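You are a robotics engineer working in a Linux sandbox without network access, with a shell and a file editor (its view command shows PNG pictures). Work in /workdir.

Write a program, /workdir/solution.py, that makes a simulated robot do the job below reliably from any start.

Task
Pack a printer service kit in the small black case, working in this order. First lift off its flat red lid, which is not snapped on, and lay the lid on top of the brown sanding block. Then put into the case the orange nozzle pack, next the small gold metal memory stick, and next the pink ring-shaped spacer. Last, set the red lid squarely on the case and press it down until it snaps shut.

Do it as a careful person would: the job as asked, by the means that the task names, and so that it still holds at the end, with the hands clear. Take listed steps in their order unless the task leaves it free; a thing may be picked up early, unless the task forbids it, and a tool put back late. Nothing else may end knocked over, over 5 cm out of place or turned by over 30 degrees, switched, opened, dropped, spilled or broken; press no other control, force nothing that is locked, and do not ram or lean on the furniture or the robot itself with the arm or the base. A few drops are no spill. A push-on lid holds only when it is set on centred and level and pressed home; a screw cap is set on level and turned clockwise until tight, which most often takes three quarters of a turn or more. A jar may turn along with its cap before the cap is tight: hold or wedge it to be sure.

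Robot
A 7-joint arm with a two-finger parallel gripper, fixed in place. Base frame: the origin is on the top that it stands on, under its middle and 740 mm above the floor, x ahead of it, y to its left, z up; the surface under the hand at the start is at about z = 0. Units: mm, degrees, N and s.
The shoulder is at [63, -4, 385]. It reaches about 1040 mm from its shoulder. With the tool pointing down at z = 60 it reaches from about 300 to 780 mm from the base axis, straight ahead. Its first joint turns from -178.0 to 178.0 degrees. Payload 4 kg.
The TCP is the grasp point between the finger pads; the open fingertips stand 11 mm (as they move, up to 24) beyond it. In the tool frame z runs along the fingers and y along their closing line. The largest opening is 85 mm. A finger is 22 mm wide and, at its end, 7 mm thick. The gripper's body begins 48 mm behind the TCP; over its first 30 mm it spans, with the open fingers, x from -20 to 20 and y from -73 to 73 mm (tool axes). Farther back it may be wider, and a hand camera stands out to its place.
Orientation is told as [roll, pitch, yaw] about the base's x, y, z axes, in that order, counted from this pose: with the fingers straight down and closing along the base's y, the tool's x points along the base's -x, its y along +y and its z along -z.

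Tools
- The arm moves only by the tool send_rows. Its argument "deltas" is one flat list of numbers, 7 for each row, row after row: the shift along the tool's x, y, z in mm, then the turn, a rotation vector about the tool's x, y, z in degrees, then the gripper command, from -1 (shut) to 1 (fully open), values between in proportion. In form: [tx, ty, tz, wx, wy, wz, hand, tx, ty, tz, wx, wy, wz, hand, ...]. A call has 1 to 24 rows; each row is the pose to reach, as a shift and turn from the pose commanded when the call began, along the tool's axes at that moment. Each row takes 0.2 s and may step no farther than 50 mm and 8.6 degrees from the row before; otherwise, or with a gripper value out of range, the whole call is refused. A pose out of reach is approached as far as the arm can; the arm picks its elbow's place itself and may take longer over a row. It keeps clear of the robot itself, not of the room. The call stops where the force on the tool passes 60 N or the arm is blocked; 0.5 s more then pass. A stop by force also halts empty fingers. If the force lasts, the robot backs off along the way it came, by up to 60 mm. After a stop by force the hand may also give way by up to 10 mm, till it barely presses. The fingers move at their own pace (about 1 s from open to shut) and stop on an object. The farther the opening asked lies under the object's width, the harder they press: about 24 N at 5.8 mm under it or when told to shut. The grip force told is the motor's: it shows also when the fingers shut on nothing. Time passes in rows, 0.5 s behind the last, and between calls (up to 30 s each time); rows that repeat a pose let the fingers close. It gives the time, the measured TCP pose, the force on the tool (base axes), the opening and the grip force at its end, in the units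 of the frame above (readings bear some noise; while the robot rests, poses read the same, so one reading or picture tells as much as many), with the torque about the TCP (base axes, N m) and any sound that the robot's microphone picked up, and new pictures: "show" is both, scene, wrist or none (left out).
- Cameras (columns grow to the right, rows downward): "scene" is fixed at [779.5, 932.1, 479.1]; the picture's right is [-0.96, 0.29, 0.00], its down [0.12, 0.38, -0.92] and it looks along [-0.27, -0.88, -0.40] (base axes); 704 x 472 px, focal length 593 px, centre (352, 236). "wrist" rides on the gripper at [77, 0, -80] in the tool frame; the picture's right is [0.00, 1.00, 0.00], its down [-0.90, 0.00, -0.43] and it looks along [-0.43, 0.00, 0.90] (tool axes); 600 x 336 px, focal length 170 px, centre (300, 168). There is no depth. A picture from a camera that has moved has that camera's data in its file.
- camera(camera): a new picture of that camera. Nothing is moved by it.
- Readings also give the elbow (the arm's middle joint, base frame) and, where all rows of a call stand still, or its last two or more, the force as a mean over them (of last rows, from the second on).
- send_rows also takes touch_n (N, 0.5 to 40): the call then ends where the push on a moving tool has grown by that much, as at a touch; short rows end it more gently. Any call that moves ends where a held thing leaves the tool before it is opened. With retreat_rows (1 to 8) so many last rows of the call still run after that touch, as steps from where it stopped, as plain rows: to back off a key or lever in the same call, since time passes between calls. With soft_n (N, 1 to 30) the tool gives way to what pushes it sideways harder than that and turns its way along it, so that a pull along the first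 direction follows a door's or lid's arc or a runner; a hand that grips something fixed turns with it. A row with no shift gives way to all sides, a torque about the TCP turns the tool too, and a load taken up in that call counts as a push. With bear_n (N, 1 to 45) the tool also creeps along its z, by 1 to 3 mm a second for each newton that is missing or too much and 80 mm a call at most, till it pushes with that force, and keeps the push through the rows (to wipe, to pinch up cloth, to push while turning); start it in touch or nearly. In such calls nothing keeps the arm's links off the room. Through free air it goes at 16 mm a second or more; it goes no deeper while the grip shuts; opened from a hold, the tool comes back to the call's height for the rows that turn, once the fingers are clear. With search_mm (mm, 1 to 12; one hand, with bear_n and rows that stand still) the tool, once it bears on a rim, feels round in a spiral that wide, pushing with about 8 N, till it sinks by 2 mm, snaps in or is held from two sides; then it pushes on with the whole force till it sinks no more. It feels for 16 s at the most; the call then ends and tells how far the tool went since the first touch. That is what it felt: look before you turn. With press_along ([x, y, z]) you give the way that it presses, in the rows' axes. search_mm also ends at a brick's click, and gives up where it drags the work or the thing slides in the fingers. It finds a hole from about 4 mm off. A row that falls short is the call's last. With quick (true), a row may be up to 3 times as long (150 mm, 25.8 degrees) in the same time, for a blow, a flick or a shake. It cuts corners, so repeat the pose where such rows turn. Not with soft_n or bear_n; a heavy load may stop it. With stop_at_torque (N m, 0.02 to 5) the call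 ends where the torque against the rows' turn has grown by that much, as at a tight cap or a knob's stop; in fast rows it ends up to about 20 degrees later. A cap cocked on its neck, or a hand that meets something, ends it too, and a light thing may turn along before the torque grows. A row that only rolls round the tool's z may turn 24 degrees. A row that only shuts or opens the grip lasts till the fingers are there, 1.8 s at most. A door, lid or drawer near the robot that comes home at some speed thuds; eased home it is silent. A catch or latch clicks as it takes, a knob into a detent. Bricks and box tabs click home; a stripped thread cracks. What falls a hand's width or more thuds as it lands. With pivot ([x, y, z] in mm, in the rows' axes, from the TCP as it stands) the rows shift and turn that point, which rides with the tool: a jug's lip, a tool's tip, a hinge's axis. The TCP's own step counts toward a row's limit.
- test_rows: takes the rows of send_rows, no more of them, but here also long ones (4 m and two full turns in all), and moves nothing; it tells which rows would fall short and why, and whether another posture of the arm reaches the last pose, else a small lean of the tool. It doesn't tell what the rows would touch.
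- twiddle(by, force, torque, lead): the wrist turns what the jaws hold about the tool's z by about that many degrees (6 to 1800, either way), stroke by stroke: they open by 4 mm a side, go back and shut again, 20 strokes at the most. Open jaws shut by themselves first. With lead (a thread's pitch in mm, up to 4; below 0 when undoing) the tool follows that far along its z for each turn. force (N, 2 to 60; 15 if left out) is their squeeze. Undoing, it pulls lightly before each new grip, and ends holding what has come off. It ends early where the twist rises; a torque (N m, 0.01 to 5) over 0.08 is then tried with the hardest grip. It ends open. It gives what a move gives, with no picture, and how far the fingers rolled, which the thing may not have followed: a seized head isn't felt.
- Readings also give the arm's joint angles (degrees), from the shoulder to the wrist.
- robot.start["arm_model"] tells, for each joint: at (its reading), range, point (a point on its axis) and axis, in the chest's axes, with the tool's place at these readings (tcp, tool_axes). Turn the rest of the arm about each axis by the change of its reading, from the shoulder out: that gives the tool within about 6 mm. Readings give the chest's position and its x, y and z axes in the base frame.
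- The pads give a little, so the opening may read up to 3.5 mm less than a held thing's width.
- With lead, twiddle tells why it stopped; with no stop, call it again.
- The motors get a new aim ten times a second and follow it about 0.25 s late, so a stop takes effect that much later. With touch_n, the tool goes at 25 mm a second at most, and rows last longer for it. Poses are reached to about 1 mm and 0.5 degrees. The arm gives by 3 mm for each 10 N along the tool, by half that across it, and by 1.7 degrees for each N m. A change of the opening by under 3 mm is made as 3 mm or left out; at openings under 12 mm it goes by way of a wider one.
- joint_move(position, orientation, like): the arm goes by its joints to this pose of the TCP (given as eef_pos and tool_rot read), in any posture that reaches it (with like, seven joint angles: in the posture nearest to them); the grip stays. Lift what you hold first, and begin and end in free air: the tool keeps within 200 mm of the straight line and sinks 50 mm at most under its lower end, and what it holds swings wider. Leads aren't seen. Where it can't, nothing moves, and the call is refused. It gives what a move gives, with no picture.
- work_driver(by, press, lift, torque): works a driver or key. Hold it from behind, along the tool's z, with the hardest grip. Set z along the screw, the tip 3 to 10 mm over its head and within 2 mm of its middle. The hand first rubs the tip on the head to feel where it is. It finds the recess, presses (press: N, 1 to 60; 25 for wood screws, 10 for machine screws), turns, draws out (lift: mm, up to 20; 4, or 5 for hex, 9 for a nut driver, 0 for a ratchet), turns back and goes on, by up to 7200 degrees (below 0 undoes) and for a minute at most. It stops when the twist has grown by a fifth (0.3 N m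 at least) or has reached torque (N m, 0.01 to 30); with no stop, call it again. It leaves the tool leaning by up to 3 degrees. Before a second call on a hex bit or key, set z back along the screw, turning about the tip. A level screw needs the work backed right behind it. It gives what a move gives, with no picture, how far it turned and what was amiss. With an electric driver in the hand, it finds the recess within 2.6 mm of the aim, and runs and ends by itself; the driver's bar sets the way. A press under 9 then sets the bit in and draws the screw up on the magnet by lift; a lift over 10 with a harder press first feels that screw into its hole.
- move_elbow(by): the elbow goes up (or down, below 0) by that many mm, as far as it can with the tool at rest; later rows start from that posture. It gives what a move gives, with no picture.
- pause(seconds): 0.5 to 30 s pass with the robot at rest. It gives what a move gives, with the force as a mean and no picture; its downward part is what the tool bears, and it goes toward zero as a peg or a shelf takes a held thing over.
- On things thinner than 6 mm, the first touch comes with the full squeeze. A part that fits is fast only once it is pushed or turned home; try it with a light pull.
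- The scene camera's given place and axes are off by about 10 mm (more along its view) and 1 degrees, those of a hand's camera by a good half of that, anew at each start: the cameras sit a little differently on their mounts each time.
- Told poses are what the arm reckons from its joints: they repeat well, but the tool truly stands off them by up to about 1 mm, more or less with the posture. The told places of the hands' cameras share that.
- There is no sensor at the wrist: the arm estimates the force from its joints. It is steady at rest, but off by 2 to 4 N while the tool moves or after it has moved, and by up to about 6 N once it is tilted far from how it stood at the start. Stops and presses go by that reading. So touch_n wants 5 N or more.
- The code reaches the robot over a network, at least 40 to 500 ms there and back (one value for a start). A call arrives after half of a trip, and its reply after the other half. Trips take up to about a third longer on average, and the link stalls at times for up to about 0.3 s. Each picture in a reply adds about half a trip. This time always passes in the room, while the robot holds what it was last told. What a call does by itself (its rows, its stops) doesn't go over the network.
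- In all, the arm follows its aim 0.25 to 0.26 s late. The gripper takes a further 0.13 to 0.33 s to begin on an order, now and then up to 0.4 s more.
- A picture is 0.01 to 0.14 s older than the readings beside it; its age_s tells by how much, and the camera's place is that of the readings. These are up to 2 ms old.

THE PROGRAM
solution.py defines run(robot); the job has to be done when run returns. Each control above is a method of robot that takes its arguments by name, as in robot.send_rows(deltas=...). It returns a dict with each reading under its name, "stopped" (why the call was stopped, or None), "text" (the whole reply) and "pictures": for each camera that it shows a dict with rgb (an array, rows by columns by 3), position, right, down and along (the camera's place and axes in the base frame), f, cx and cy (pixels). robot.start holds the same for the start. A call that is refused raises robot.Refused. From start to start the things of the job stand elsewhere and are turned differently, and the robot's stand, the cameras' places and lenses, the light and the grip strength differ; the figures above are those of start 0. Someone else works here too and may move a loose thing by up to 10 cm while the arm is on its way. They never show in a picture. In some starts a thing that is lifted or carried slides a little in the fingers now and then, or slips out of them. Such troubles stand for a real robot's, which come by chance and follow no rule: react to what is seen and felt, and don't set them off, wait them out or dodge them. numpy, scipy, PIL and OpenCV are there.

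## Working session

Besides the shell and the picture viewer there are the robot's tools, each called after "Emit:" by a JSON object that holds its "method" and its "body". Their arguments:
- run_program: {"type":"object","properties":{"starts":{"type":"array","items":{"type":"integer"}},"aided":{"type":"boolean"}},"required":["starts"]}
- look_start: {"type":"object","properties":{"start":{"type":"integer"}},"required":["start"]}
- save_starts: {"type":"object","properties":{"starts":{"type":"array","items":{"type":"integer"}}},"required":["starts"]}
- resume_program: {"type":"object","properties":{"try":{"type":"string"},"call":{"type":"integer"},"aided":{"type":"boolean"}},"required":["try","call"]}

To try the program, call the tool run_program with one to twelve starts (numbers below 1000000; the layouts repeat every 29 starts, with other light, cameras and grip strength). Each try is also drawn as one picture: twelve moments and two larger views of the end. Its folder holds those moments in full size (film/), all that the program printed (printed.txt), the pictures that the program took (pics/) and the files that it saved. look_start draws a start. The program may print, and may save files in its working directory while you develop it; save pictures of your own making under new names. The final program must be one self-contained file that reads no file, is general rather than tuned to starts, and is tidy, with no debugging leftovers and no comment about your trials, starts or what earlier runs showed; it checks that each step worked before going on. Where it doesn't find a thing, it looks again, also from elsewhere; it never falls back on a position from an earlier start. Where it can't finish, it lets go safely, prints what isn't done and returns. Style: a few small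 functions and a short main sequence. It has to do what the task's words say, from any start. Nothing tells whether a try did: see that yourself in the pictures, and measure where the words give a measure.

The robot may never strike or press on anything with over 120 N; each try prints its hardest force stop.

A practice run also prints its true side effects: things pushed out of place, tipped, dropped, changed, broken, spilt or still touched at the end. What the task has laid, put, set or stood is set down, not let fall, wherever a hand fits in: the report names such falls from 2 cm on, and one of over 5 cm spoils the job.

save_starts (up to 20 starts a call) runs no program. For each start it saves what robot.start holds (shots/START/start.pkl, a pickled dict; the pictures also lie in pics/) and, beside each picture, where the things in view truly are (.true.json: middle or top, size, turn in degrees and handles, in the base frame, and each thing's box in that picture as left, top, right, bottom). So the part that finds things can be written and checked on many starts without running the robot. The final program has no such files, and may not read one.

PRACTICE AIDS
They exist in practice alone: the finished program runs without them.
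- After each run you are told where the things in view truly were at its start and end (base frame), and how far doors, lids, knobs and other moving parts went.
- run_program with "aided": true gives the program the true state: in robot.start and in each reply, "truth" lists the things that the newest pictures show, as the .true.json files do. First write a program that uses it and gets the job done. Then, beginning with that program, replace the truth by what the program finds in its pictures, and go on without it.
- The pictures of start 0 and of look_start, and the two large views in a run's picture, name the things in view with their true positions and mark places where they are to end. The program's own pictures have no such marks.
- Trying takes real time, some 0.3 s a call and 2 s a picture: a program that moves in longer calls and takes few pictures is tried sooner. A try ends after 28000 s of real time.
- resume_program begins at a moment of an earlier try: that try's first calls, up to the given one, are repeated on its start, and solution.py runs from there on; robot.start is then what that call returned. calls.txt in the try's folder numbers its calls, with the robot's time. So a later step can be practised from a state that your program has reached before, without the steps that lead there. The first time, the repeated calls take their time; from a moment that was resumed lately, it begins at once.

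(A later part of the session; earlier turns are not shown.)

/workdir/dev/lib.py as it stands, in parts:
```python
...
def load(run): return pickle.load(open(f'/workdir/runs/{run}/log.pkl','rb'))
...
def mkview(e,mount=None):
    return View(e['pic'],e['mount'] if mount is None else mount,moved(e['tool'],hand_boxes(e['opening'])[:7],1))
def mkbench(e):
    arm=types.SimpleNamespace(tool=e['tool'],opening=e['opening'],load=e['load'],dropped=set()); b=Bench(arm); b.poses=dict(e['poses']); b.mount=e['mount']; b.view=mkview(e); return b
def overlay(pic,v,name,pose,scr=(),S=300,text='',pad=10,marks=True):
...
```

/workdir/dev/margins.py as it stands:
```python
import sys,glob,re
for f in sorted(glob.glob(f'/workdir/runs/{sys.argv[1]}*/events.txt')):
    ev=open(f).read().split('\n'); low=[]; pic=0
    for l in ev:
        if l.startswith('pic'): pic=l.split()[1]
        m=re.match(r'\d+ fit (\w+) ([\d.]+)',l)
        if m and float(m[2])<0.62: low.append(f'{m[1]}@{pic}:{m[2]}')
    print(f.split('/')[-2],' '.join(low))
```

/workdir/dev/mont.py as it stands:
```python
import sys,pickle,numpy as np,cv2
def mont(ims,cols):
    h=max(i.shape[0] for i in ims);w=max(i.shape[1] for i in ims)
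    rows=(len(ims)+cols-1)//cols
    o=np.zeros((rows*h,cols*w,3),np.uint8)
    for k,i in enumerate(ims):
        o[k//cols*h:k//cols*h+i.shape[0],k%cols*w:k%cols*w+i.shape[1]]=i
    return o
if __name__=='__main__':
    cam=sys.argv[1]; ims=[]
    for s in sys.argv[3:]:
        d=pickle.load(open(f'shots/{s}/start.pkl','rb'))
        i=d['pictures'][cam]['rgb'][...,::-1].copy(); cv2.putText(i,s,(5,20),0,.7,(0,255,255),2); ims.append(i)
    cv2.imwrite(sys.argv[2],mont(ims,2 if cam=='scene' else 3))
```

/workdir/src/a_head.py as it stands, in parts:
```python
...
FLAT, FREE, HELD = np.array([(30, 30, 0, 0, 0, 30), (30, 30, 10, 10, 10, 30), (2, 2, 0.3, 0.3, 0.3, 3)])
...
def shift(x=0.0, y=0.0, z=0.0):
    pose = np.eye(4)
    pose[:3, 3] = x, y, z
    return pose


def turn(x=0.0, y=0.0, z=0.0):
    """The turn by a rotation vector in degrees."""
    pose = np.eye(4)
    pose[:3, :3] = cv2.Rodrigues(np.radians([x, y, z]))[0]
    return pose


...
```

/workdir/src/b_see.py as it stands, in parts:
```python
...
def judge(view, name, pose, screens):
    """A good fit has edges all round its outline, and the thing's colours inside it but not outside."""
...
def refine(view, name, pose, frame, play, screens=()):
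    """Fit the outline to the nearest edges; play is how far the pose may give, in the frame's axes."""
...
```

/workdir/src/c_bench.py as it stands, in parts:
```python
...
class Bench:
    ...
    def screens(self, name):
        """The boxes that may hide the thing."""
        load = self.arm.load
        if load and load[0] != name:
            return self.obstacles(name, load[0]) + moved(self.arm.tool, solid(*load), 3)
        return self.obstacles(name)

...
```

Emit:
{"method": "run_program", "body": {"starts": [904773,300059,300162,300124,300092,300014,300031,300064,300069,300172,300129,507344]}}

```text
start 904773: the program ran to its end; ended at 252 s after 138 calls; force stops 0; side effects: none; picture: runs/061_start904773/film.png
truly, at the start (base frame, mm): fuse case lid middle [388.0, 207.0, 67.0], turned 180.0 degrees; sanding block middle [526.0, 74.0, 15.0], turned 29.0 degrees; nozzle pack middle [394.0, 310.0, 9.0], turned 177.0 degrees; fuse case middle [388.0, 207.0, 30.0], turned 180.0 degrees; metal memory stick middle [240.0, 448.0, 3.0], turned -161.0 degrees; pink printed spacer middle [561.0, 393.0, 10.0], turned 130.0 degrees; sponge middle [250.0, 150.0, 16.0]
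truly, at the end (base frame, mm): fuse case lid middle [388.0, 205.0, 66.0], turned 179.0 degrees; sanding block middle [526.0, 74.0, 15.0], turned 29.0 degrees; fuse case middle [388.0, 205.0, 30.0], turned 179.0 degrees; sponge middle [250.0, 150.0, 16.0]; tweezer leaf middle [437.0, -36.0, 4.0], turned to -0.0 degrees (shut 0.0, open 4.0); steel tweezers middle [434.0, -30.0, 4.0], turned 166.0 degrees; pink printed cube middle [588.0, -38.0, 13.0], turned 116.0 degrees; grey printed bracket middle [490.0, -102.0, 18.0], turned -32.0 degrees; wire brush middle [300.0, -118.0, 20.0], turned -179.0 degrees; blue printed gear middle [585.0, -100.0, 10.0], turned 79.0 degrees; spare build plate middle [750.0, 140.0, 3.0], turned 180.0 degrees; cross screwdriver middle [480.0, -170.0, 15.0], turned -178.0 degrees; microfibre cloth middle [23.0, 55.0, 3.0], its own corners [[174.0, 222.0, 3.0], [-142.0, 205.0, 4.0], [-128.0, -111.0, 3.0], [190.0, -96.0, 5.0]], 100% lying open; ruler middle [750.0, 35.0, 2.0], turned 180.0 degrees
truly, parts that move: tweezer leaf turns from 0 (shut) to 4 (open) degrees: -0 at the start, -0 to -0 on the way, -0 at the end
end 252 snapped True cpu 16

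start 300059: the program ran to its end; ended at 297 s after 150 calls; force stops 0; side effects: none; picture: runs/061_start300059/film.png
truly, at the start (base frame, mm): fuse case lid middle [125.0, -451.0, 67.0], turned 66.0 degrees; sanding block middle [4.0, -253.0, 15.0], turned -158.0 degrees; nozzle pack middle [271.0, -537.0, 9.0], turned 40.0 degrees; fuse case middle [124.0, -451.0, 30.0], turned 66.0 degrees; metal memory stick middle [307.0, -342.0, 3.0], turned -41.0 degrees; pink printed spacer middle [455.0, -542.0, 10.0], turned -103.0 degrees; grey printed bracket middle [-102.0, -440.0, 18.0], turned -122.0 degrees; cross screwdriver middle [-170.0, -430.0, 15.0], turned 92.0 degrees; pink printed cube middle [-38.0, -538.0, 13.0], turned 26.0 degrees; blue printed gear middle [-100.0, -535.0, 10.0], turned -11.0 degrees; steel tweezers middle [-30.0, -384.0, 4.0], turned 76.0 degrees; tweezer leaf middle [-36.0, -387.0, 4.0], turned to -0.0 degrees (shut 0.0, open 4.0); blue printed hook middle [-73.0, -601.0, 8.0], turned 164.0 degrees; hex key middle [-165.0, -620.0, 3.0], turned 95.0 degrees; white printed spacer middle [-116.0, -648.0, 10.0], turned -48.0 degrees; parts bin middle [-335.0, -415.0, 63.0], turned 90.0 degrees
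truly, at the end (base frame, mm): fuse case lid middle [120.0, -453.0, 66.0], turned 66.0 degrees; sanding block middle [4.0, -253.0, 15.0], turned -158.0 degrees; fuse case middle [124.0, -452.0, 30.0], turned 66.0 degrees; steel tweezers middle [-30.0, -384.0, 4.0], turned 76.0 degrees; tweezer leaf middle [-36.0, -387.0, 4.0], turned to -0.0 degrees (shut 0.0, open 4.0); pink printed cube middle [-38.0, -538.0, 13.0], turned 26.0 degrees; grey printed bracket middle [-102.0, -440.0, 18.0], turned -122.0 degrees; blue printed gear middle [-100.0, -535.0, 10.0], turned -11.0 degrees; sponge middle [150.0, -200.0, 16.0]; spare build plate middle [140.0, -700.0, 3.0], turned 90.0 degrees; ruler middle [35.0, -700.0, 2.0], turned 90.0 degrees; cross screwdriver middle [-170.0, -430.0, 15.0], turned 92.0 degrees; wire brush middle [-118.0, -250.0, 20.0], turned 91.0 degrees; pliers middle [-212.0, -209.0, 8.0], turned 90.0 degrees
truly, parts that move: tweezer leaf turns from 0 (shut) to 4 (open) degrees: -0 at the start, -0 to -0 on the way, -0 at the end; sliding caliper jaw slides from 0 (shut) to 150 (open) mm: 21 at the start, 21 to 21 on the way, 21 at the end
end 296 snapped True cpu 17

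start 300162: the program ran to its end; ended at 264 s after 157 calls; force stops 0; side effects: none; picture: runs/061_start300162/film.png
truly, at the start (base frame, mm): fuse case lid middle [449.0, 253.0, 67.0], turned 180.0 degrees; sanding block middle [295.0, -31.0, 15.0], turned -91.0 degrees; nozzle pack middle [749.0, 399.0, 9.0], turned -2.0 degrees; fuse case middle [450.0, 253.0, 30.0], turned 180.0 degrees; metal memory stick middle [145.0, 336.0, 3.0], turned -83.0 degrees; pink printed spacer middle [347.0, 300.0, 10.0], turned 32.0 degrees; sponge middle [250.0, 100.0, 16.0]
truly, at the end (base frame, mm): fuse case lid middle [449.0, 254.0, 67.0], turned -180.0 degrees; sanding block middle [295.0, -31.0, 15.0], turned -91.0 degrees; fuse case middle [448.0, 254.0, 30.0], turned 180.0 degrees; sponge middle [250.0, 100.0, 16.0]; steel tweezers middle [434.0, -80.0, 4.0], turned 166.0 degrees; tweezer leaf middle [437.0, -86.0, 4.0], turned to -0.0 degrees (shut 0.0, open 4.0); stuck first layer middle [750.0, 90.0, 9.0], turned 180.0 degrees; spare build plate middle [750.0, 90.0, 3.0], turned 180.0 degrees; pink printed cube middle [588.0, -88.0, 13.0], turned 116.0 degrees; grey printed bracket middle [490.0, -152.0, 18.0], turned -32.0 degrees; ruler middle [750.0, -15.0, 2.0], turned 180.0 degrees; green printed cube middle [710.0, -65.0, 13.0], turned -143.0 degrees
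truly, parts that move: tweezer leaf turns from 0 (shut) to 4 (open) degrees: -0 at the start, -0 to -0 on the way, -0 at the end
154 confirm pack [439. 254.  13.] False pic 36
end 264 snapped True cpu 21

start 300124: the program ran to its end; ended at 267 s after 154 calls; force stops 0; side effects: none; picture: runs/061_start300124/film.png
truly, at the start (base frame, mm): fuse case lid middle [443.0, -104.0, 67.0], turned 98.0 degrees; sanding block middle [203.0, -221.0, 15.0], turned -116.0 degrees; nozzle pack middle [442.0, -274.0, 9.0], turned -173.0 degrees; fuse case middle [443.0, -105.0, 30.0], turned 98.0 degrees; metal memory stick middle [598.0, 2.0, 3.0], turned -44.0 degrees; pink printed spacer middle [433.0, 71.0, 10.0], turned -111.0 degrees; steel tweezers middle [285.0, -328.0, 4.0], turned 121.0 degrees; tweezer leaf middle [284.0, -334.0, 4.0], turned to -0.0 degrees (shut 0.0, open 4.0); pink printed cube middle [389.0, -443.0, 13.0], turned 71.0 degrees; sponge middle [283.0, -71.0, 16.0]; grey printed bracket middle [274.0, -419.0, 18.0], turned -77.0 degrees; blue printed gear middle [343.0, -484.0, 10.0], turned 34.0 degrees; stuck first layer middle [629.0, -431.0, 9.0], turned 135.0 degrees; green printed cube middle [491.0, -513.0, 13.0], turned 172.0 degrees; spare build plate middle [629.0, -431.0, 3.0], turned 135.0 degrees; blue printed hook middle [408.0, -512.0, 8.0], turned -151.0 degrees
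truly, at the end (base frame, mm): fuse case lid middle [443.0, -104.0, 67.0], turned 98.0 degrees; sanding block middle [203.0, -221.0, 15.0], turned -116.0 degrees; fuse case middle [443.0, -104.0, 30.0], turned 98.0 degrees; sponge middle [283.0, -71.0, 16.0]; tweezer leaf middle [284.0, -334.0, 4.0], turned to -0.0 degrees (shut 0.0, open 4.0); steel tweezers middle [285.0, -328.0, 4.0], turned 121.0 degrees; pink printed cube middle [389.0, -443.0, 13.0], turned 71.0 degrees; grey printed bracket middle [274.0, -419.0, 18.0], turned -77.0 degrees; wire brush middle [129.0, -296.0, 20.0], turned 136.0 degrees; stuck first layer middle [629.0, -431.0, 9.0], turned 135.0 degrees; spare build plate middle [629.0, -431.0, 3.0], turned 135.0 degrees; blue printed gear middle [343.0, -484.0, 10.0], turned 34.0 degrees; green printed cube middle [491.0, -513.0, 13.0], turned 172.0 degrees; microfibre cloth middle [55.0, 22.0, 3.0], its own corners [[280.0, 35.0, 3.0], [45.0, 245.0, 4.0], [-169.0, 12.0, 3.0], [66.0, -203.0, 5.0]], 100% lying open; blue printed hook middle [408.0, -512.0, 8.0], turned -151.0 degrees
truly, parts that move: tweezer leaf turns from 0 (shut) to 4 (open) degrees: -0 at the start, -0 to -0 on the way, -0 at the end
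end 267 snapped True cpu 20

start 300092: the program ran to its end; ended at 275 s after 142 calls; force stops 0; side effects: none; picture: runs/061_start300092/film.png
truly, at the start (base frame, mm): fuse case lid middle [525.0, 41.0, 67.0], turned 84.0 degrees; sanding block middle [407.0, 170.0, 15.0], turned 138.0 degrees; nozzle pack middle [810.0, 228.0, 9.0], turned 35.0 degrees; fuse case middle [525.0, 40.0, 30.0], turned 84.0 degrees; metal memory stick middle [355.0, 53.0, 3.0], turned -91.0 degrees; pink printed spacer middle [647.0, 414.0, 10.0], turned -1.0 degrees; insulating tape middle [280.0, -370.0, 430.0], turned 180.0 degrees; masking tape middle [390.0, -430.0, 433.0], turned 180.0 degrees; orange filament spool middle [610.0, -430.0, 453.0], turned -140.0 degrees; cross screwdriver middle [480.0, -220.0, 15.0], turned -178.0 degrees; parts bin middle [465.0, -385.0, 63.0], turned 180.0 degrees; lid middle [270.0, -400.0, 59.0], turned 180.0 degrees; wire brush middle [300.0, -168.0, 20.0], turned -179.0 degrees; grey printed bracket middle [490.0, -152.0, 18.0], turned -32.0 degrees; pliers middle [259.0, -262.0, 8.0], turned 180.0 degrees; tweezer leaf middle [437.0, -86.0, 4.0], turned to -0.0 degrees (shut 0.0, open 4.0)
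truly, at the end (base frame, mm): fuse case lid middle [528.0, 41.0, 66.0], turned 83.0 degrees; sanding block middle [407.0, 170.0, 15.0], turned 138.0 degrees; fuse case middle [528.0, 41.0, 30.0], turned 84.0 degrees; pink printed cube middle [588.0, -88.0, 13.0], turned 116.0 degrees; steel tweezers middle [434.0, -80.0, 4.0], turned 166.0 degrees; tweezer leaf middle [437.0, -86.0, 4.0], turned to -0.0 degrees (shut 0.0, open 4.0); grey printed bracket middle [490.0, -152.0, 18.0], turned -32.0 degrees; blue printed gear middle [585.0, -150.0, 10.0], turned 79.0 degrees; green printed cube middle [710.0, -65.0, 13.0], turned -143.0 degrees; blue printed hook middle [651.0, -123.0, 8.0], turned -106.0 degrees; stuck first layer middle [750.0, 90.0, 9.0], turned 180.0 degrees; spare build plate middle [750.0, 90.0, 3.0], turned 180.0 degrees; ruler middle [750.0, -15.0, 2.0], turned 180.0 degrees; cross screwdriver middle [480.0, -220.0, 15.0], turned -178.0 degrees; white printed spacer middle [698.0, -166.0, 10.0], turned 42.0 degrees; orange printed gear middle [765.0, -100.0, 10.0], turned 180.0 degrees
truly, parts that move: tweezer leaf turns from 0 (shut) to 4 (open) degrees: -0 at the start, -0 to -0 on the way, -0 at the end
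end 275 snapped True cpu 16

start 300014: the program ran to its end; ended at 264 s after 147 calls; force stops 0; side effects: none; picture: runs/061_start300014/film.png
truly, at the start (base frame, mm): fuse case lid middle [575.0, 199.0, 67.0], turned 90.0 degrees; sanding block middle [424.0, 96.0, 15.0], turned 44.0 degrees; nozzle pack middle [721.0, 356.0, 9.0], turned 139.0 degrees; fuse case middle [575.0, 198.0, 30.0], turned 90.0 degrees; metal memory stick middle [368.0, 260.0, 3.0], turned -103.0 degrees; pink printed spacer middle [569.0, 284.0, 10.0], turned 169.0 degrees; sponge middle [250.0, 150.0, 16.0]; stuck first layer middle [750.0, 140.0, 9.0], turned 180.0 degrees; steel tweezers middle [434.0, -30.0, 4.0], turned 166.0 degrees
truly, at the end (base frame, mm): fuse case lid middle [576.0, 199.0, 67.0], turned 90.0 degrees; sanding block middle [424.0, 96.0, 15.0], turned 44.0 degrees; fuse case middle [576.0, 199.0, 30.0], turned 90.0 degrees; stuck first layer middle [750.0, 140.0, 9.0], turned 180.0 degrees; spare build plate middle [750.0, 140.0, 3.0], turned 180.0 degrees; pink printed cube middle [588.0, -38.0, 13.0], turned 116.0 degrees; ruler middle [750.0, 35.0, 2.0], turned 180.0 degrees; green printed cube middle [710.0, -15.0, 13.0], turned -143.0 degrees; steel tweezers middle [434.0, -30.0, 4.0], turned 166.0 degrees; tweezer leaf middle [437.0, -36.0, 4.0], turned to -0.0 degrees (shut 0.0, open 4.0); blue printed hook middle [651.0, -73.0, 8.0], turned -106.0 degrees; blue printed gear middle [585.0, -100.0, 10.0], turned 79.0 degrees; grey printed bracket middle [490.0, -102.0, 18.0], turned -32.0 degrees; orange printed gear middle [765.0, -50.0, 10.0], turned 180.0 degrees; sponge middle [250.0, 150.0, 16.0]; orange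 printed star middle [818.0, -19.0, 6.0], turned 153.0 degrees
truly, parts that move: tweezer leaf turns from 0 (shut) to 4 (open) degrees: -0 at the start, -0 to -0 on the way, -0 at the end
end 264 snapped True cpu 23

start 300031: the program ran to its end; ended at 479 s after 228 calls; force stops 0; side effects: none; picture: runs/061_start300031/film.png
truly, at the start (base frame, mm): fuse case lid middle [552.0, 217.0, 67.0], turned -88.0 degrees; sanding block middle [437.0, 77.0, 15.0], turned -127.0 degrees; nozzle pack middle [722.0, 429.0, 9.0], turned 46.0 degrees; fuse case middle [552.0, 217.0, 30.0], turned -88.0 degrees; metal memory stick middle [194.0, 469.0, 3.0], turned 119.0 degrees; pink printed spacer middle [364.0, 220.0, 10.0], turned -166.0 degrees; pink printed cube middle [588.0, -38.0, 13.0], turned 116.0 degrees; blue printed gear middle [585.0, -100.0, 10.0], turned 79.0 degrees; grey printed bracket middle [490.0, -102.0, 18.0], turned -32.0 degrees; steel tweezers middle [434.0, -30.0, 4.0], turned 166.0 degrees; tweezer leaf middle [437.0, -36.0, 4.0], turned to -0.0 degrees (shut 0.0, open 4.0); blue printed hook middle [651.0, -73.0, 8.0], turned -106.0 degrees; green printed cube middle [710.0, -15.0, 13.0], turned -143.0 degrees; cross screwdriver middle [480.0, -170.0, 15.0], turned -178.0 degrees; white printed spacer middle [698.0, -116.0, 10.0], turned 42.0 degrees; hex key middle [670.0, -165.0, 3.0], turned -175.0 degrees
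truly, at the end (base frame, mm): fuse case lid middle [553.0, 216.0, 66.0], turned -88.0 degrees; sanding block middle [437.0, 77.0, 15.0], turned -127.0 degrees; fuse case middle [549.0, 217.0, 30.0], turned -88.0 degrees; stuck first layer middle [750.0, 140.0, 9.0], turned 180.0 degrees; spare build plate middle [750.0, 140.0, 3.0], turned 180.0 degrees; pink printed cube middle [588.0, -38.0, 13.0], turned 116.0 degrees; ruler middle [750.0, 35.0, 2.0], turned 180.0 degrees; steel tweezers middle [434.0, -30.0, 4.0], turned 166.0 degrees; green printed cube middle [710.0, -15.0, 13.0], turned -143.0 degrees; tweezer leaf middle [437.0, -36.0, 4.0], turned to -0.0 degrees (shut 0.0, open 4.0); sponge middle [250.0, 150.0, 16.0]; blue printed hook middle [651.0, -73.0, 8.0], turned -106.0 degrees; blue printed gear middle [585.0, -100.0, 10.0], turned 79.0 degrees; grey printed bracket middle [490.0, -102.0, 18.0], turned -32.0 degrees; orange printed gear middle [765.0, -50.0, 10.0], turned 180.0 degrees; orange printed star middle [818.0, -19.0, 6.0], turned 153.0 degrees
truly, parts that move: tweezer leaf turns from 0 (shut) to 4 (open) degrees: -0 at the start, -0 to -0 on the way, -0 at the end
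219 RETRY the fingers missed the stick
Trying again: the fingers missed the stick.
234 RETRY the stick has moved
Trying again: the stick has moved.
257 RETRY the stick slipped out
Trying again: the stick slipped out.
300 heard thud
300 RETRY the stick slipped out
Trying again: the stick slipped out.
315 confirm block [436.  77.  15.] False pic 49
end 478 snapped True cpu 36

start 300064: the program ran to its end; ended at 312 s after 152 calls; force stops 0; side effects: none; picture: runs/061_start300064/film.png
truly, at the start (base frame, mm): fuse case lid middle [363.0, 228.0, 67.0], turned -57.0 degrees; sanding block middle [381.0, 68.0, 15.0], turned -62.0 degrees; nozzle pack middle [708.0, 428.0, 9.0], turned 170.0 degrees; fuse case middle [362.0, 228.0, 30.0], turned -57.0 degrees; metal memory stick middle [414.0, 406.0, 3.0], turned -171.0 degrees; pink printed spacer middle [470.0, 124.0, 10.0], turned 34.0 degrees; orange filament spool middle [610.0, -380.0, 453.0], turned -140.0 degrees; masking tape middle [390.0, -380.0, 433.0], turned 180.0 degrees; grey printed bracket middle [490.0, -102.0, 18.0], turned -32.0 degrees; pink printed cube middle [588.0, -38.0, 13.0], turned 116.0 degrees; blue printed gear middle [585.0, -100.0, 10.0], turned 79.0 degrees; cross screwdriver middle [480.0, -170.0, 15.0], turned -178.0 degrees; insulating tape middle [280.0, -320.0, 430.0], turned 180.0 degrees; steel tweezers middle [434.0, -30.0, 4.0], turned 166.0 degrees; blue printed hook middle [651.0, -73.0, 8.0], turned -106.0 degrees; tweezer leaf middle [437.0, -36.0, 4.0], turned to -0.0 degrees (shut 0.0, open 4.0)
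truly, at the end (base frame, mm): fuse case lid middle [364.0, 228.0, 67.0], turned -57.0 degrees; sanding block middle [381.0, 68.0, 15.0], turned -62.0 degrees; fuse case middle [364.0, 228.0, 30.0], turned -57.0 degrees; sponge middle [250.0, 150.0, 16.0]; tweezer leaf middle [437.0, -36.0, 4.0], turned to -0.0 degrees (shut 0.0, open 4.0); steel tweezers middle [434.0, -30.0, 4.0], turned 166.0 degrees; grey printed bracket middle [490.0, -102.0, 18.0], turned -32.0 degrees; pink printed cube middle [588.0, -38.0, 13.0], turned 116.0 degrees; wire brush middle [300.0, -118.0, 20.0], turned -179.0 degrees; microfibre cloth middle [23.0, 55.0, 3.0], its own corners [[173.0, 222.0, 3.0], [-142.0, 205.0, 4.0], [-128.0, -111.0, 3.0], [190.0, -96.0, 5.0]], 100% lying open; blue printed gear middle [585.0, -100.0, 10.0], turned 79.0 degrees; stuck first layer middle [750.0, 140.0, 9.0], turned 180.0 degrees; spare build plate middle [750.0, 140.0, 3.0], turned 180.0 degrees
truly, parts that move: tweezer leaf turns from 0 (shut) to 4 (open) degrees: -0 at the start, -0 to -0 on the way, -0 at the end
70 confirm stick [413. 406.   3.] False pic 18
75 confirm stick [413. 406.   3.] False pic 19
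end 311 snapped True cpu 20

start 300069: the program ran to its end; ended at 302 s after 168 calls; force stops 0; side effects: none; picture: runs/061_start300069/film.png
truly, at the start (base frame, mm): fuse case lid middle [449.0, 362.0, 67.0], turned 180.0 degrees; sanding block middle [462.0, 145.0, 15.0], turned 48.0 degrees; nozzle pack middle [687.0, 361.0, 9.0], turned -141.0 degrees; fuse case middle [450.0, 362.0, 30.0], turned 180.0 degrees; metal memory stick middle [378.0, 521.0, 3.0], turned -160.0 degrees; pink printed spacer middle [595.0, 529.0, 10.0], turned 165.0 degrees; sponge middle [250.0, 200.0, 16.0]
truly, at the end (base frame, mm): fuse case lid middle [449.0, 363.0, 66.0], turned 180.0 degrees; sanding block middle [462.0, 145.0, 15.0], turned 48.0 degrees; fuse case middle [449.0, 363.0, 30.0], turned -180.0 degrees; sponge middle [250.0, 200.0, 16.0]; steel tweezers middle [434.0, 20.0, 4.0], turned 166.0 degrees; stuck first layer middle [750.0, 190.0, 9.0], turned 180.0 degrees; tweezer leaf middle [437.0, 14.0, 4.0], turned to -0.0 degrees (shut 0.0, open 4.0); spare build plate middle [750.0, 190.0, 3.0], turned 180.0 degrees; pink printed cube middle [588.0, 12.0, 13.0], turned 116.0 degrees; grey printed bracket middle [490.0, -52.0, 18.0], turned -32.0 degrees; ruler middle [750.0, 85.0, 2.0], turned 180.0 degrees
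truly, parts that move: tweezer leaf turns from 0 (shut) to 4 (open) degrees: -0 at the start, -0 to -0 on the way, -0 at the end
90 confirm stick [324. -87.   3.] False pic 24
102 confirm stick [412. 534.   3.] False pic 26
113 confirm stick [285. 533.   3.] False pic 28
end 302 snapped True cpu 29

start 300172: the program ran to its end; ended at 350 s after 173 calls; force stops 0; side effects: none; picture: runs/061_start300172/film.png
truly, at the start (base frame, mm): fuse case lid middle [430.0, -313.0, 67.0], turned 155.0 degrees; sanding block middle [166.0, -221.0, 15.0], turned 116.0 degrees; nozzle pack middle [654.0, -118.0, 9.0], turned 50.0 degrees; fuse case middle [430.0, -313.0, 30.0], turned 155.0 degrees; metal memory stick middle [226.0, 208.0, 3.0], turned -7.0 degrees; pink printed spacer middle [514.0, -265.0, 10.0], turned -5.0 degrees; sponge middle [247.0, -106.0, 16.0]
truly, at the end (base frame, mm): fuse case lid middle [431.0, -314.0, 67.0], turned 155.0 degrees; sanding block middle [166.0, -221.0, 15.0], turned 116.0 degrees; fuse case middle [431.0, -314.0, 30.0], turned 155.0 degrees; pink printed cube middle [354.0, -478.0, 13.0], turned 71.0 degrees; steel tweezers middle [250.0, -363.0, 4.0], turned 121.0 degrees; tweezer leaf middle [249.0, -370.0, 4.0], turned to -0.0 degrees (shut 0.0, open 4.0); stuck first layer middle [594.0, -467.0, 9.0], turned 135.0 degrees; spare build plate middle [594.0, -467.0, 3.0], turned 135.0 degrees; green printed cube middle [456.0, -548.0, 13.0], turned 172.0 degrees; grey printed bracket middle [239.0, -454.0, 18.0], turned -77.0 degrees; blue printed gear middle [308.0, -520.0, 10.0], turned 34.0 degrees; blue printed hook middle [373.0, -547.0, 8.0], turned -151.0 degrees; ruler middle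 [520.0, -541.0, 2.0], turned 135.0 degrees; sponge middle [247.0, -106.0, 16.0]; white printed spacer middle [376.0, -611.0, 10.0], turned -3.0 degrees; orange printed gear middle [470.0, -612.0, 10.0], turned 135.0 degrees
truly, parts that move: tweezer leaf turns from 0 (shut) to 4 (open) degrees: -0 at the start, -0 to -0 on the way, -0 at the end; sliding caliper jaw slides from 0 (shut) to 150 (open) mm: 21 at the start, 21 to 21 on the way, 21 at the end
end 350 snapped True cpu 26

start 300129: the program ran to its end; ended at 403 s after 233 calls; force stops 0; side effects: none; picture: runs/061_start300129/film.png
truly, at the start (base frame, mm): fuse case lid middle [247.0, -525.0, 67.0], turned -171.0 degrees; sanding block middle [65.0, -272.0, 15.0], turned -63.0 degrees; nozzle pack middle [391.0, -628.0, 9.0], turned -49.0 degrees; fuse case middle [248.0, -525.0, 30.0], turned -171.0 degrees; metal memory stick middle [504.0, -494.0, 3.0], turned -143.0 degrees; pink printed spacer middle [348.0, -307.0, 10.0], turned 31.0 degrees; insulating tape middle [-270.0, -280.0, 430.0], turned 90.0 degrees; masking tape middle [-330.0, -390.0, 433.0], turned 90.0 degrees; orange filament spool middle [-330.0, -610.0, 453.0], turned 130.0 degrees; cross screwdriver middle [-120.0, -480.0, 15.0], turned 92.0 degrees; grey printed bracket middle [-52.0, -490.0, 18.0], turned -122.0 degrees; tweezer leaf middle [14.0, -437.0, 4.0], turned to -0.0 degrees (shut 0.0, open 4.0); steel tweezers middle [20.0, -434.0, 4.0], turned 76.0 degrees; blue printed gear middle [-50.0, -585.0, 10.0], turned -11.0 degrees; parts bin middle [-285.0, -465.0, 63.0], turned 90.0 degrees; wire brush middle [-68.0, -300.0, 20.0], turned 91.0 degrees
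truly, at the end (base frame, mm): fuse case lid middle [247.0, -528.0, 67.0], turned -172.0 degrees; sanding block middle [65.0, -272.0, 15.0], turned -63.0 degrees; fuse case middle [247.0, -528.0, 30.0], turned -171.0 degrees; stuck first layer middle [190.0, -750.0, 9.0], turned 90.0 degrees; spare build plate middle [190.0, -750.0, 3.0], turned 90.0 degrees; pink printed cube middle [12.0, -588.0, 13.0], turned 26.0 degrees; steel tweezers middle [20.0, -434.0, 4.0], turned 76.0 degrees; tweezer leaf middle [14.0, -437.0, 4.0], turned to -0.0 degrees (shut 0.0, open 4.0); sponge middle [200.0, -250.0, 16.0]; green printed cube middle [35.0, -710.0, 13.0], turned 127.0 degrees; ruler middle [85.0, -750.0, 2.0], turned 90.0 degrees; grey printed bracket middle [-52.0, -490.0, 18.0], turned -122.0 degrees; blue printed hook middle [-23.0, -651.0, 8.0], turned 164.0 degrees; blue printed gear middle [-50.0, -585.0, 10.0], turned -11.0 degrees; orange printed gear middle [0.0, -765.0, 10.0], turned 90.0 degrees; white printed spacer middle [-66.0, -698.0, 10.0], turned -48.0 degrees
truly, parts that move: tweezer leaf turns from 0 (shut) to 4 (open) degrees: -0 at the start, -0 to -0 on the way, -0 at the end; sliding caliper jaw slides from 0 (shut) to 150 (open) mm: 21 at the start, 21 to 21 on the way, 21 at the end
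114 RETRY the fingers met something beside the pack
Trying again: the fingers met something beside the pack.
127 RETRY the pack has moved
Trying again: the pack has moved.
160 RETRY the pack slipped out
Trying again: the pack slipped out.
198 heard thud
198 RETRY the pack slipped out
Trying again: the pack slipped out.
209 confirm block [  66. -273.   15.] False pic 42
326 heard thud
326 RETRY the spacer slipped out
Trying again: the spacer slipped out.
end 403 snapped True cpu 43

start 507344: the program ran to its end; ended at 269 s after 155 calls; force stops 0; side effects: none; picture: runs/061_start507344/film.png
truly, at the start (base frame, mm): fuse case lid middle [500.0, 236.0, 67.0], turned 65.0 degrees; sanding block middle [381.0, 142.0, 15.0], turned 100.0 degrees; nozzle pack middle [645.0, 449.0, 9.0], turned -170.0 degrees; fuse case middle [500.0, 235.0, 30.0], turned 65.0 degrees; metal memory stick middle [482.0, 363.0, 3.0], turned 58.0 degrees; pink printed spacer middle [236.0, 243.0, 10.0], turned 23.0 degrees; sponge middle [250.0, 150.0, 16.0]
truly, at the end (base frame, mm): fuse case lid middle [502.0, 237.0, 67.0], turned 66.0 degrees; sanding block middle [381.0, 142.0, 15.0], turned 100.0 degrees; fuse case middle [502.0, 237.0, 30.0], turned 66.0 degrees; sponge middle [250.0, 150.0, 16.0]; stuck first layer middle [750.0, 140.0, 9.0], turned 180.0 degrees; spare build plate middle [750.0, 140.0, 3.0], turned 180.0 degrees; steel tweezers middle [434.0, -30.0, 4.0], turned 166.0 degrees; tweezer leaf middle [437.0, -36.0, 4.0], turned to -0.0 degrees (shut 0.0, open 4.0); pink printed cube middle [588.0, -38.0, 13.0], turned 116.0 degrees; ruler middle [750.0, 35.0, 2.0], turned 180.0 degrees; green printed cube middle [710.0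, -15.0, 13.0], turned -143.0 degrees; grey printed bracket middle [490.0, -102.0, 18.0], turned -32.0 degrees; blue printed hook middle [651.0, -73.0, 8.0], turned -106.0 degrees; blue printed gear middle [585.0, -100.0, 10.0], turned 79.0 degrees; orange printed gear middle [765.0, -50.0, 10.0], turned 180.0 degrees; white printed spacer middle [698.0, -116.0, 10.0], turned 42.0 degrees
truly, parts that move: tweezer leaf turns from 0 (shut) to 4 (open) degrees: -0 at the start, -0 to -0 on the way, -0 at the end
end 269 snapped True cpu 19
```

```bash
cd /workdir; python3 dev/margins.py 061; tail -42 runs/061_start300059/events.txt | cut -c1-170; echo ------; tail -36 runs/061_start300031/events.txt | cut -c1-170; cat dev/debug.py | head -70
```

```text
061_start300014 block@27:0 case@46:0
061_start300031 block@12:0.58 block@28:0 pack@35:0.6 block@49:0 spacer@67:0.58 case@70:0
061_start300059 block@28:0.5 case@37:0.58 case@44:0
061_start300064 pack@15:0.61 stick@18:0.34 stick@19:0.04 case@48:0
061_start300069 stick@22:0.44 stick@23:0.36 stick@24:0.39 stick@26:0.31 stick@28:0.32 stick@31:0.49 stick@32:0.6 block@38:0 case@41:0.54 case@45:0.59 case@53:0.59 case@54:0
061_start300092 block@28:0.46 case@44:0
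061_start300124 block@28:0.17 case@31:0.58 case@32:0.35 spacer@44:0.57 case@47:0.11
061_start300129 stick@18:0.48 stick@19:0.47 block@42:0 case@70:0
061_start300162 spacer@25:0.58 block@29:0 pack@36:0.3 spacer@46:0.55 case@49:0.14
061_start300172 case@41:0.22 case@48:0.54 case@52:0.59 case@57:0
061_start507344 block@27:0.39 case@31:0 case@41:0.57 case@46:0
061_start904773 block@24:0 case@28:0.27 case@40:0
240 #121 send_rows [130.4, -431.3, 119.3] [-81, 41, 0, 108, 0, 30, 55] w21.3/28.3 F[-0.4, 1.1, -2.3] None None
245 #122 send_rows [130.5, -431.7, 58.9] [-81, 49, 0, 109, 0, 22, 55] w21.3/28.9 F[0.7, -0.2, 0.3] stopped in row 18: the force on the tool changed by as much as was aske
246 #123 send_rows [130.2, -431.3, 58.9] [-81, 49, 0, 108, 0, 23, 55] w27.4/0.1 F[0.6, 1.3, -0.7] None None
248 #124 send_rows [130.2, -430.6, 114.1] [-81, 42, 0, 108, 0, 30, 55] w27.4/0.1 F[-0.8, 0.0, -1.7] None None
pic 41 wrist
248 fit case 0.97 [123.0, -450.0, 30.0] moved 0
248 fit spacer 0.81 [128.0, -430.0, 32.0] moved 4
248 grip lid (np.int64(62), np.int64(82), 0.6, array([   2., -250.,   52.]), 16)
251 #126 send_rows [130.6, -430.7, 113.6] [-81, 42, 0, 108, 0, 30, 55] w82.5/0.1 F[-0.2, -0.3, -1.1] None None
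256 #127 joint_move [2.5, -250.2, 102.0] [-116, 39, 1, 133, -31, 23, -13] w82.5/0.2 F[-0.5, -0.6, -0.4] None None
pic 42 wrist
256 fit lid 0.93 [5.0, -249.0, 36.0] moved 0
256 grip lid (np.int64(62), np.int64(82), 0.6, array([   2., -250.,   52.]), 16)
258 #129 send_rows [2.5, -250.4, 101.9] [-116, 39, 1, 132, -31, 23, -13] w82.5/0.0 F[-0.5, -0.4, -0.5] None None
259 #130 send_rows [2.5, -250.6, 101.9] [-114, 39, 2, 132, -30, 24, -14] w82.5/0.0 F[0.4, 0.3, 0.2] None None
262 #131 send_rows [2.7, -249.7, 51.6] [-120, 49, -5, 132, -34, 13, -9] w82.5/0.1 F[-0.6, 0.8, -0.5] None None
265 #132 send_rows [2.4, -249.9, 52.0] [-120, 49, -5, 132, -34, 13, -9] w62.3/28.3 F[-0.3, 0.5, -0.4] None None
267 #133 send_rows [1.9, -249.9, 116.8] [-114, 37, 3, 132, -30, 26, -14] w62.3/28.9 F[-1.3, 1.1, -2.0] None None
269 #134 joint_move [31.9, -408.6, 105.6] [-98, 48, 0, 98, -7, 50, -12] w61.9/28.0 F[-1.0, 0.0, -0.4] None None
pic 43 wrist
269 load lid [ 2.8  0.2 19.5] [33.0, -406.0, 86.0]
269 fit case 0.69 [120.0, -452.0, 30.0] moved 4
271 #136 send_rows [31.9, -408.8, 112.3] [-98, 48, 1, 98, -7, 50, -13] w61.9/27.8 F[-1.1, -0.1, -1.8] None None
273 #137 joint_move [119.4, -455.0, 110.8] [-88, 51, 0, 89, -9, 54, -20] w61.9/28.1 F[-0.3, -0.9, -3.0] None None
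pic 44 wrist
273 load lid [ 2.8 -0.  20.3] [121.0, -453.0, 91.0]
273 fit case 0 [126.0, -457.0, 30.0] moved 7
273 not spotted case pic 44
275 #139 send_rows [118.4, -454.3, 110.5] [-88, 51, 0, 89, -9, 54, -20] w61.9/28.3 F[0.1, -1.1, -0.2] None None
277 #140 send_rows [118.3, -455.1, 86.5] [-88, 54, 0, 88, -10, 52, -20] w61.9/27.4 F[0.1, -1.2, 0.2] stopped in row 8: the force on the tool changed by as much as was ask
279 #141 send_rows [118.4, -454.9, 86.5] [-88, 54, 0, 89, -10, 51, -20] w68.0/0.2 F[-0.5, -0.3, -0.8] None snap
281 #142 send_rows [118.8, -455.3, 141.6] [-87, 48, 1, 88, -10, 58, -20] w68.0/0.1 F[0.3, -0.2, -2.6] None None
pic 45 wrist
281 fit lid 0.97 [119.0, -452.0, 66.0] moved 1
284 #144 send_rows [118.9, -455.3, 141.2] [-87, 48, 1, 88, -10, 58, -20] w0.0/23.3 F[0.3, -0.2, -2.7] None None
286 #145 joint_move [119.9, -452.0, 116.4] [-83, 43, 0, 104, 0, 33, -33] w0.0/23.4 F[-0.5, 0.6, -2.4] None None
289 #146 send_rows [119.3, -452.1, 95.9] [-82, 46, 0, 105, 0, 29, -33] w0.0/19.1 F[0.0, 0.6, -1.6] stopped in row 7: the force on the tool changed by as much as was asked
291 #147 send_rows [119.5, -452.9, 95.8] [-82, 46, 0, 105, 0, 29, -33] w0.0/19.3 F[-1.0, 6.1, 20.2] None None
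293 #148 send_rows [118.7, -452.6, 178.5] [-82, 36, 1, 103, -1, 41, -32] w0.0/23.8 F[-0.8, 0.6, -3.2] None None
296 #149 send_rows [119.0, -451.8, 178.8] [-82, 36, 1, 103, -1, 41, -32] w84.7/0.0 F[-0.7, 0.3, -2.9] None None
pic 46 wrist
296 fit lid 0.95 [120.0, -452.0, 66.0] moved 1
------
430 grip lid (np.int64(62), np.int64(82), 0.0, array([435.,  77.,  50.]), 0)
433 #203 send_rows [550.1, 198.8, 111.9] [23, 50, 1, 89, -2, 42, -20] w82.8/0.1 F[0.8, 1.3, -0.8] None None
437 #204 joint_move [435.8, 77.0, 99.1] [11, 41, -1, 119, 2, 20, 39] w82.8/0.0 F[1.2, 1.2, -0.9] None None
pic 68 wrist
437 fit lid 0.99 [435.0, 77.0, 36.0] moved 0
437 grip lid (np.int64(62), np.int64(82), 0.0, array([435.,  77.,  50.]), 0)
439 #206 send_rows [435.9, 77.0, 99.0] [11, 41, -1, 119, 2, 20, 39] w82.8/0.0 F[1.4, 1.3, -0.9] None None
440 #207 send_rows [434.3, 77.5, 100.4] [11, 40, -1, 119, 2, 20, 39] w82.8/0.2 F[1.3, 0.4, -1.1] None None
444 #208 send_rows [435.8, 76.4, 49.0] [11, 48, 0, 119, 2, 14, 39] w82.8/0.1 F[0.3, 0.0, 1.0] None None
446 #209 send_rows [435.7, 76.8, 49.6] [11, 48, -1, 119, 2, 14, 39] w62.0/28.6 F[0.3, 0.0, 1.1] None None
448 #210 send_rows [435.6, 76.7, 114.2] [10, 39, -1, 118, 2, 23, 39] w62.0/28.7 F[1.2, 0.4, -1.2] None None
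450 #211 joint_move [451.8, 215.2, 103.8] [28, 44, -1, 106, 3, 29, 60] w62.0/28.1 F[0.7, -1.2, 0.3] None None
pic 69 wrist
450 load lid [ 0.8  0.  12.9] [452.0, 216.0, 91.0]
450 fit case 0.98 [552.0, 218.0, 30.0] moved 1
453 #213 joint_move [551.9, 217.3, 103.3] [23, 52, -2, 87, 2, 42, 67] w62.0/28.4 F[-0.1, 0.2, -0.5] None None
pic 70 wrist
453 load lid [ 0.8 -0.  15.3] [552.0, 218.0, 88.0]
453 fit case 0 [554.0, 217.0, 30.0] moved 2
453 not spotted case pic 70
455 #215 send_rows [552.2, 217.4, 107.5] [23, 51, -2, 87, 2, 42, 67] w62.0/28.4 F[0.1, 0.4, -1.2] None None
457 #216 send_rows [552.7, 216.8, 84.2] [22, 54, -2, 87, 2, 40, 67] w62.0/28.6 F[0.6, 0.2, 0.6] stopped in row 8: the force on the tool changed by as much as was asked; t
459 #217 send_rows [552.8, 216.8, 84.1] [22, 54, -2, 87, 2, 40, 67] w68.0/0.1 F[0.8, 0.1, 0.0] None None
461 #218 send_rows [552.5, 216.7, 138.6] [22, 48, -2, 86, 2, 46, 66] w68.0/0.0 F[0.9, 0.0, -1.8] None None
pic 71 wrist
461 fit lid 0.86 [553.0, 217.0, 66.0] moved 1
464 #220 send_rows [552.5, 216.7, 138.2] [22, 48, -2, 86, 2, 46, 66] w0.0/23.4 F[1.0, 0.0, -1.6] None None
465 #221 joint_move [552.5, 216.7, 116.5] [22, 50, -2, 86, 2, 44, 66] w0.0/23.1 F[0.2, -0.2, -0.2] None None
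467 #222 send_rows [553.5, 217.0, 96.4] [22, 52, -2, 86, 3, 41, 65] w0.0/18.7 F[1.3, -0.5, 0.5] stopped in row 7: the force on the tool changed by as much as was asked; t
470 #223 send_rows [555.1, 217.8, 94.7] [22, 52, -2, 87, 3, 40, 65] w0.0/18.6 F[-3.6, -1.9, 20.6] None None
472 #224 send_rows [556.2, 218.5, 94.6] [22, 52, -2, 87, 3, 40, 65] w0.0/18.9 F[-5.3, -2.5, 30.3] None None
474 #225 send_rows [557.8, 219.4, 94.5] [22, 52, -2, 87, 3, 40, 65] w0.0/19.1 F[-6.4, -2.8, 39.8] None None
476 #226 send_rows [553.9, 217.4, 165.9] [22, 46, -3, 85, 3, 49, 65] w0.0/23.3 F[1.2, 0.0, -1.1] None snap
478 #227 send_rows [554.1, 217.4, 166.2] [22, 46, -3, 85, 3, 49, 65] w85.2/0.1 F[1.3, 0.0, -1.0] None None
pic 72 wrist
478 fit lid 0.95 [553.0, 217.0, 66.0] moved 1


import pickle, traceback, time as _time
NAMES={'fuse case lid':'lid','fuse case':'case','sanding block':'block','nozzle pack':'pack','metal memory stick':'stick','pink printed spacer':'spacer'}
LOG=[]; EV=[]; ST={'t':0,'truth':{}}
def say(*a, show=True):
    s=f"{ST['t']:.0f} "+' '.join(str(x) for x in a); EV.append(s)
    if show: print(s)
class Guard:
    def __init__(s, robot, budget):
        s.robot, s.budget, s.start, s.Refused = robot, budget, robot.start, robot.Refused
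    def __getattr__(s, name):
        def call(**kw):
            s.budget -= 1
            if s.budget < 0: raise SystemError('call budget')
            try: r = getattr(s.robot, name)(**kw)
            except s.Refused as e: say('REFUSED', name, str(e)[:150], np.round(ST['arm'].joints), np.round(kw.get('like', 0))); raise
            ST['t'] = r.get('time', ST['t'])
            if name != 'camera': EV.append(f"{ST['t']:.0f} #{900-s.budget} {name} {r['eef_pos']} {np.round(r['joint angles']).astype(int).tolist()} w{r['grip_width']}/{r['grasp_force']} F{r['ft_force']} {r['stopped']} {r.get('heard')}")
            if r.get('heard') and 'snap' not in str(r['heard']): say('heard', r['heard'])
            if 'out of reach' in r['text']: say('reach', r['text'].split('out of reach')[1][:80], r['joint angles'])
            if name == 'camera':
                seen = {NAMES[t['name']]: t for t in r.get('truth', []) if t['name'] in NAMES}; ST['truth'].update(seen); arm = ST['arm']; b = ST['bench']
                LOG.append(dict(tag=kw['camera'], t=ST['t'], pic=r['pictures'][kw['camera']], tool=arm.tool.copy(), opening=arm.opening, load=arm.load, seen=seen, truth=dict(ST['truth']), poses=dict(b.poses), mount=b.mount))
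                EV.append(f"pic {len(LOG)-1} {kw['camera']}")
            return r
        return call
def wrapfn(owner, name, after):
    f = getattr(owner, name) if not isinstance(owner, dict) else owner[name]
    def g(*a, **k):
        r = f(*a, **k); after(r, *a, **k); return r
    if isinstance(owner, dict): owner[name] = g
    else: setattr(owner, name, g)
def err(name, pose):
    t = LOG[-1]['seen'].get(name)
    return (pose[:3, 3] - t['centre']).round(1).tolist() if t else pose[:3, 3].round().tolist()
wrapfn(Bench, '__init__', lambda r, b, arm: ST.update(bench=b, arm=arm))
wrapfn(Bench, 'best_fit', lambda f, b, n, near: say('fit', n, round(f.score, 2), err(n, f.pose), 'moved', round(norm((f.pose - near)[:3, 3])), show=False))
wrapfn(Bench, 'confirm', lambda ok, b, n, p, roll: say('confirm', n, p[:3, 3].round(), ok, 'pic', len(LOG) - 1, show=not ok))
wrapfn(Bench, 'spot', lambda ok, b, n: ok or say('not spotted', n, 'pic', len(LOG) - 1, show=False))
wrapfn(Bench, 'calibrate', lambda r, b: say('mount', b.mount[:3, 3].round(1), show=False))
wrapfn(Bench, 'check_load', lambda r, b: say('load', b.arm.load[0], b.arm.load[1][:3, 3].round(1), err(b.arm.load[0], b.arm.tool @ b.arm.load[1]), show=False))
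wrapfn(globals(), 'best_grip', lambda g, b, n, *a: say('grip', n, g and (g.width, g.opening, round(g.cost, 1), g.tool[:3, 3].round(), round(norm(tilt_to(g.tool[:3, 2])))), show=False))
_ri = Retry.__init__
def _init(s, *a): say('RETRY', *a); _ri(s, *a)
Retry.__init__ = _init
_run = run
def run(robot):
    t = _time.process_time()
    try: _run(Guard(robot, 900)); print('end', round(ST['t']), 'snapped', ST['arm'].snapped, 'cpu', round(_time.process_time() - t))
    except Exception: print(traceback.format_exc()[-700:])
    finally: pickle.dump(LOG, open('log.pkl', 'wb')); open('events.txt', 'w').write('\n'.join(EV))
wrapfn(globals(), 'lay_out', lambda ok, a, b, n, **k: say('LAID', n, ok, a.tool[:3, 3].round(), a.joints.round()))
wrapfn(globals(), 'drag', lambda p, a, b, n: say('DRAGGED', n))
```

```bash
cd /workdir; cat > /tmp/t.py <<'E'
import sys; sys.path.insert(0,'/workdir/dev')
from lib import *
ims=[]
L=load('061_start300031')
for k in (67,69,70,71,72):
    e=L[k]; v=mkview(e)
    for x in (552,):
        ims.append(overlay(e['pic'],v,'case',shift(x,217.5,30)@turn(z=-88),S=380,text=f'31 pic {k} case@{x}',pad=14))
L=load('061_start300059')
for k,p in ((41,(124,-451.5)),(43,(124,-451.5)),(43,(120,-452))):
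    e=L[k]; v=mkview(e); b=mkbench(e)
    ims.append(overlay(e['pic'],v,'case',shift(*p,30)@turn(z=66),b.screens('case'),S=380,text=f'59 pic {k} case@{p}',pad=14))
    print(k,p,judge(v,'case',shift(*p,30)@turn(z=66),b.screens('case')).score, refine(v,'case',shift(*p,30)@turn(z=66),shift(*p,30),FLAT,b.screens('case')).pose[:2,3])
cv2.imwrite('/tmp/o.png',mont(ims,4))
E
OMP_NUM_THREADS=1 python3 /tmp/t.py
```

```text
41 (124, -451.5) 0.3185937877079045 [ 122.56831165 -449.8436968 ]
43 (124, -451.5) 0.15079094407654114 [ 121.14368889 -450.17473956]
43 (120, -452) 0.3985822312907661 [ 120.11394971 -452.4543673 ]
```

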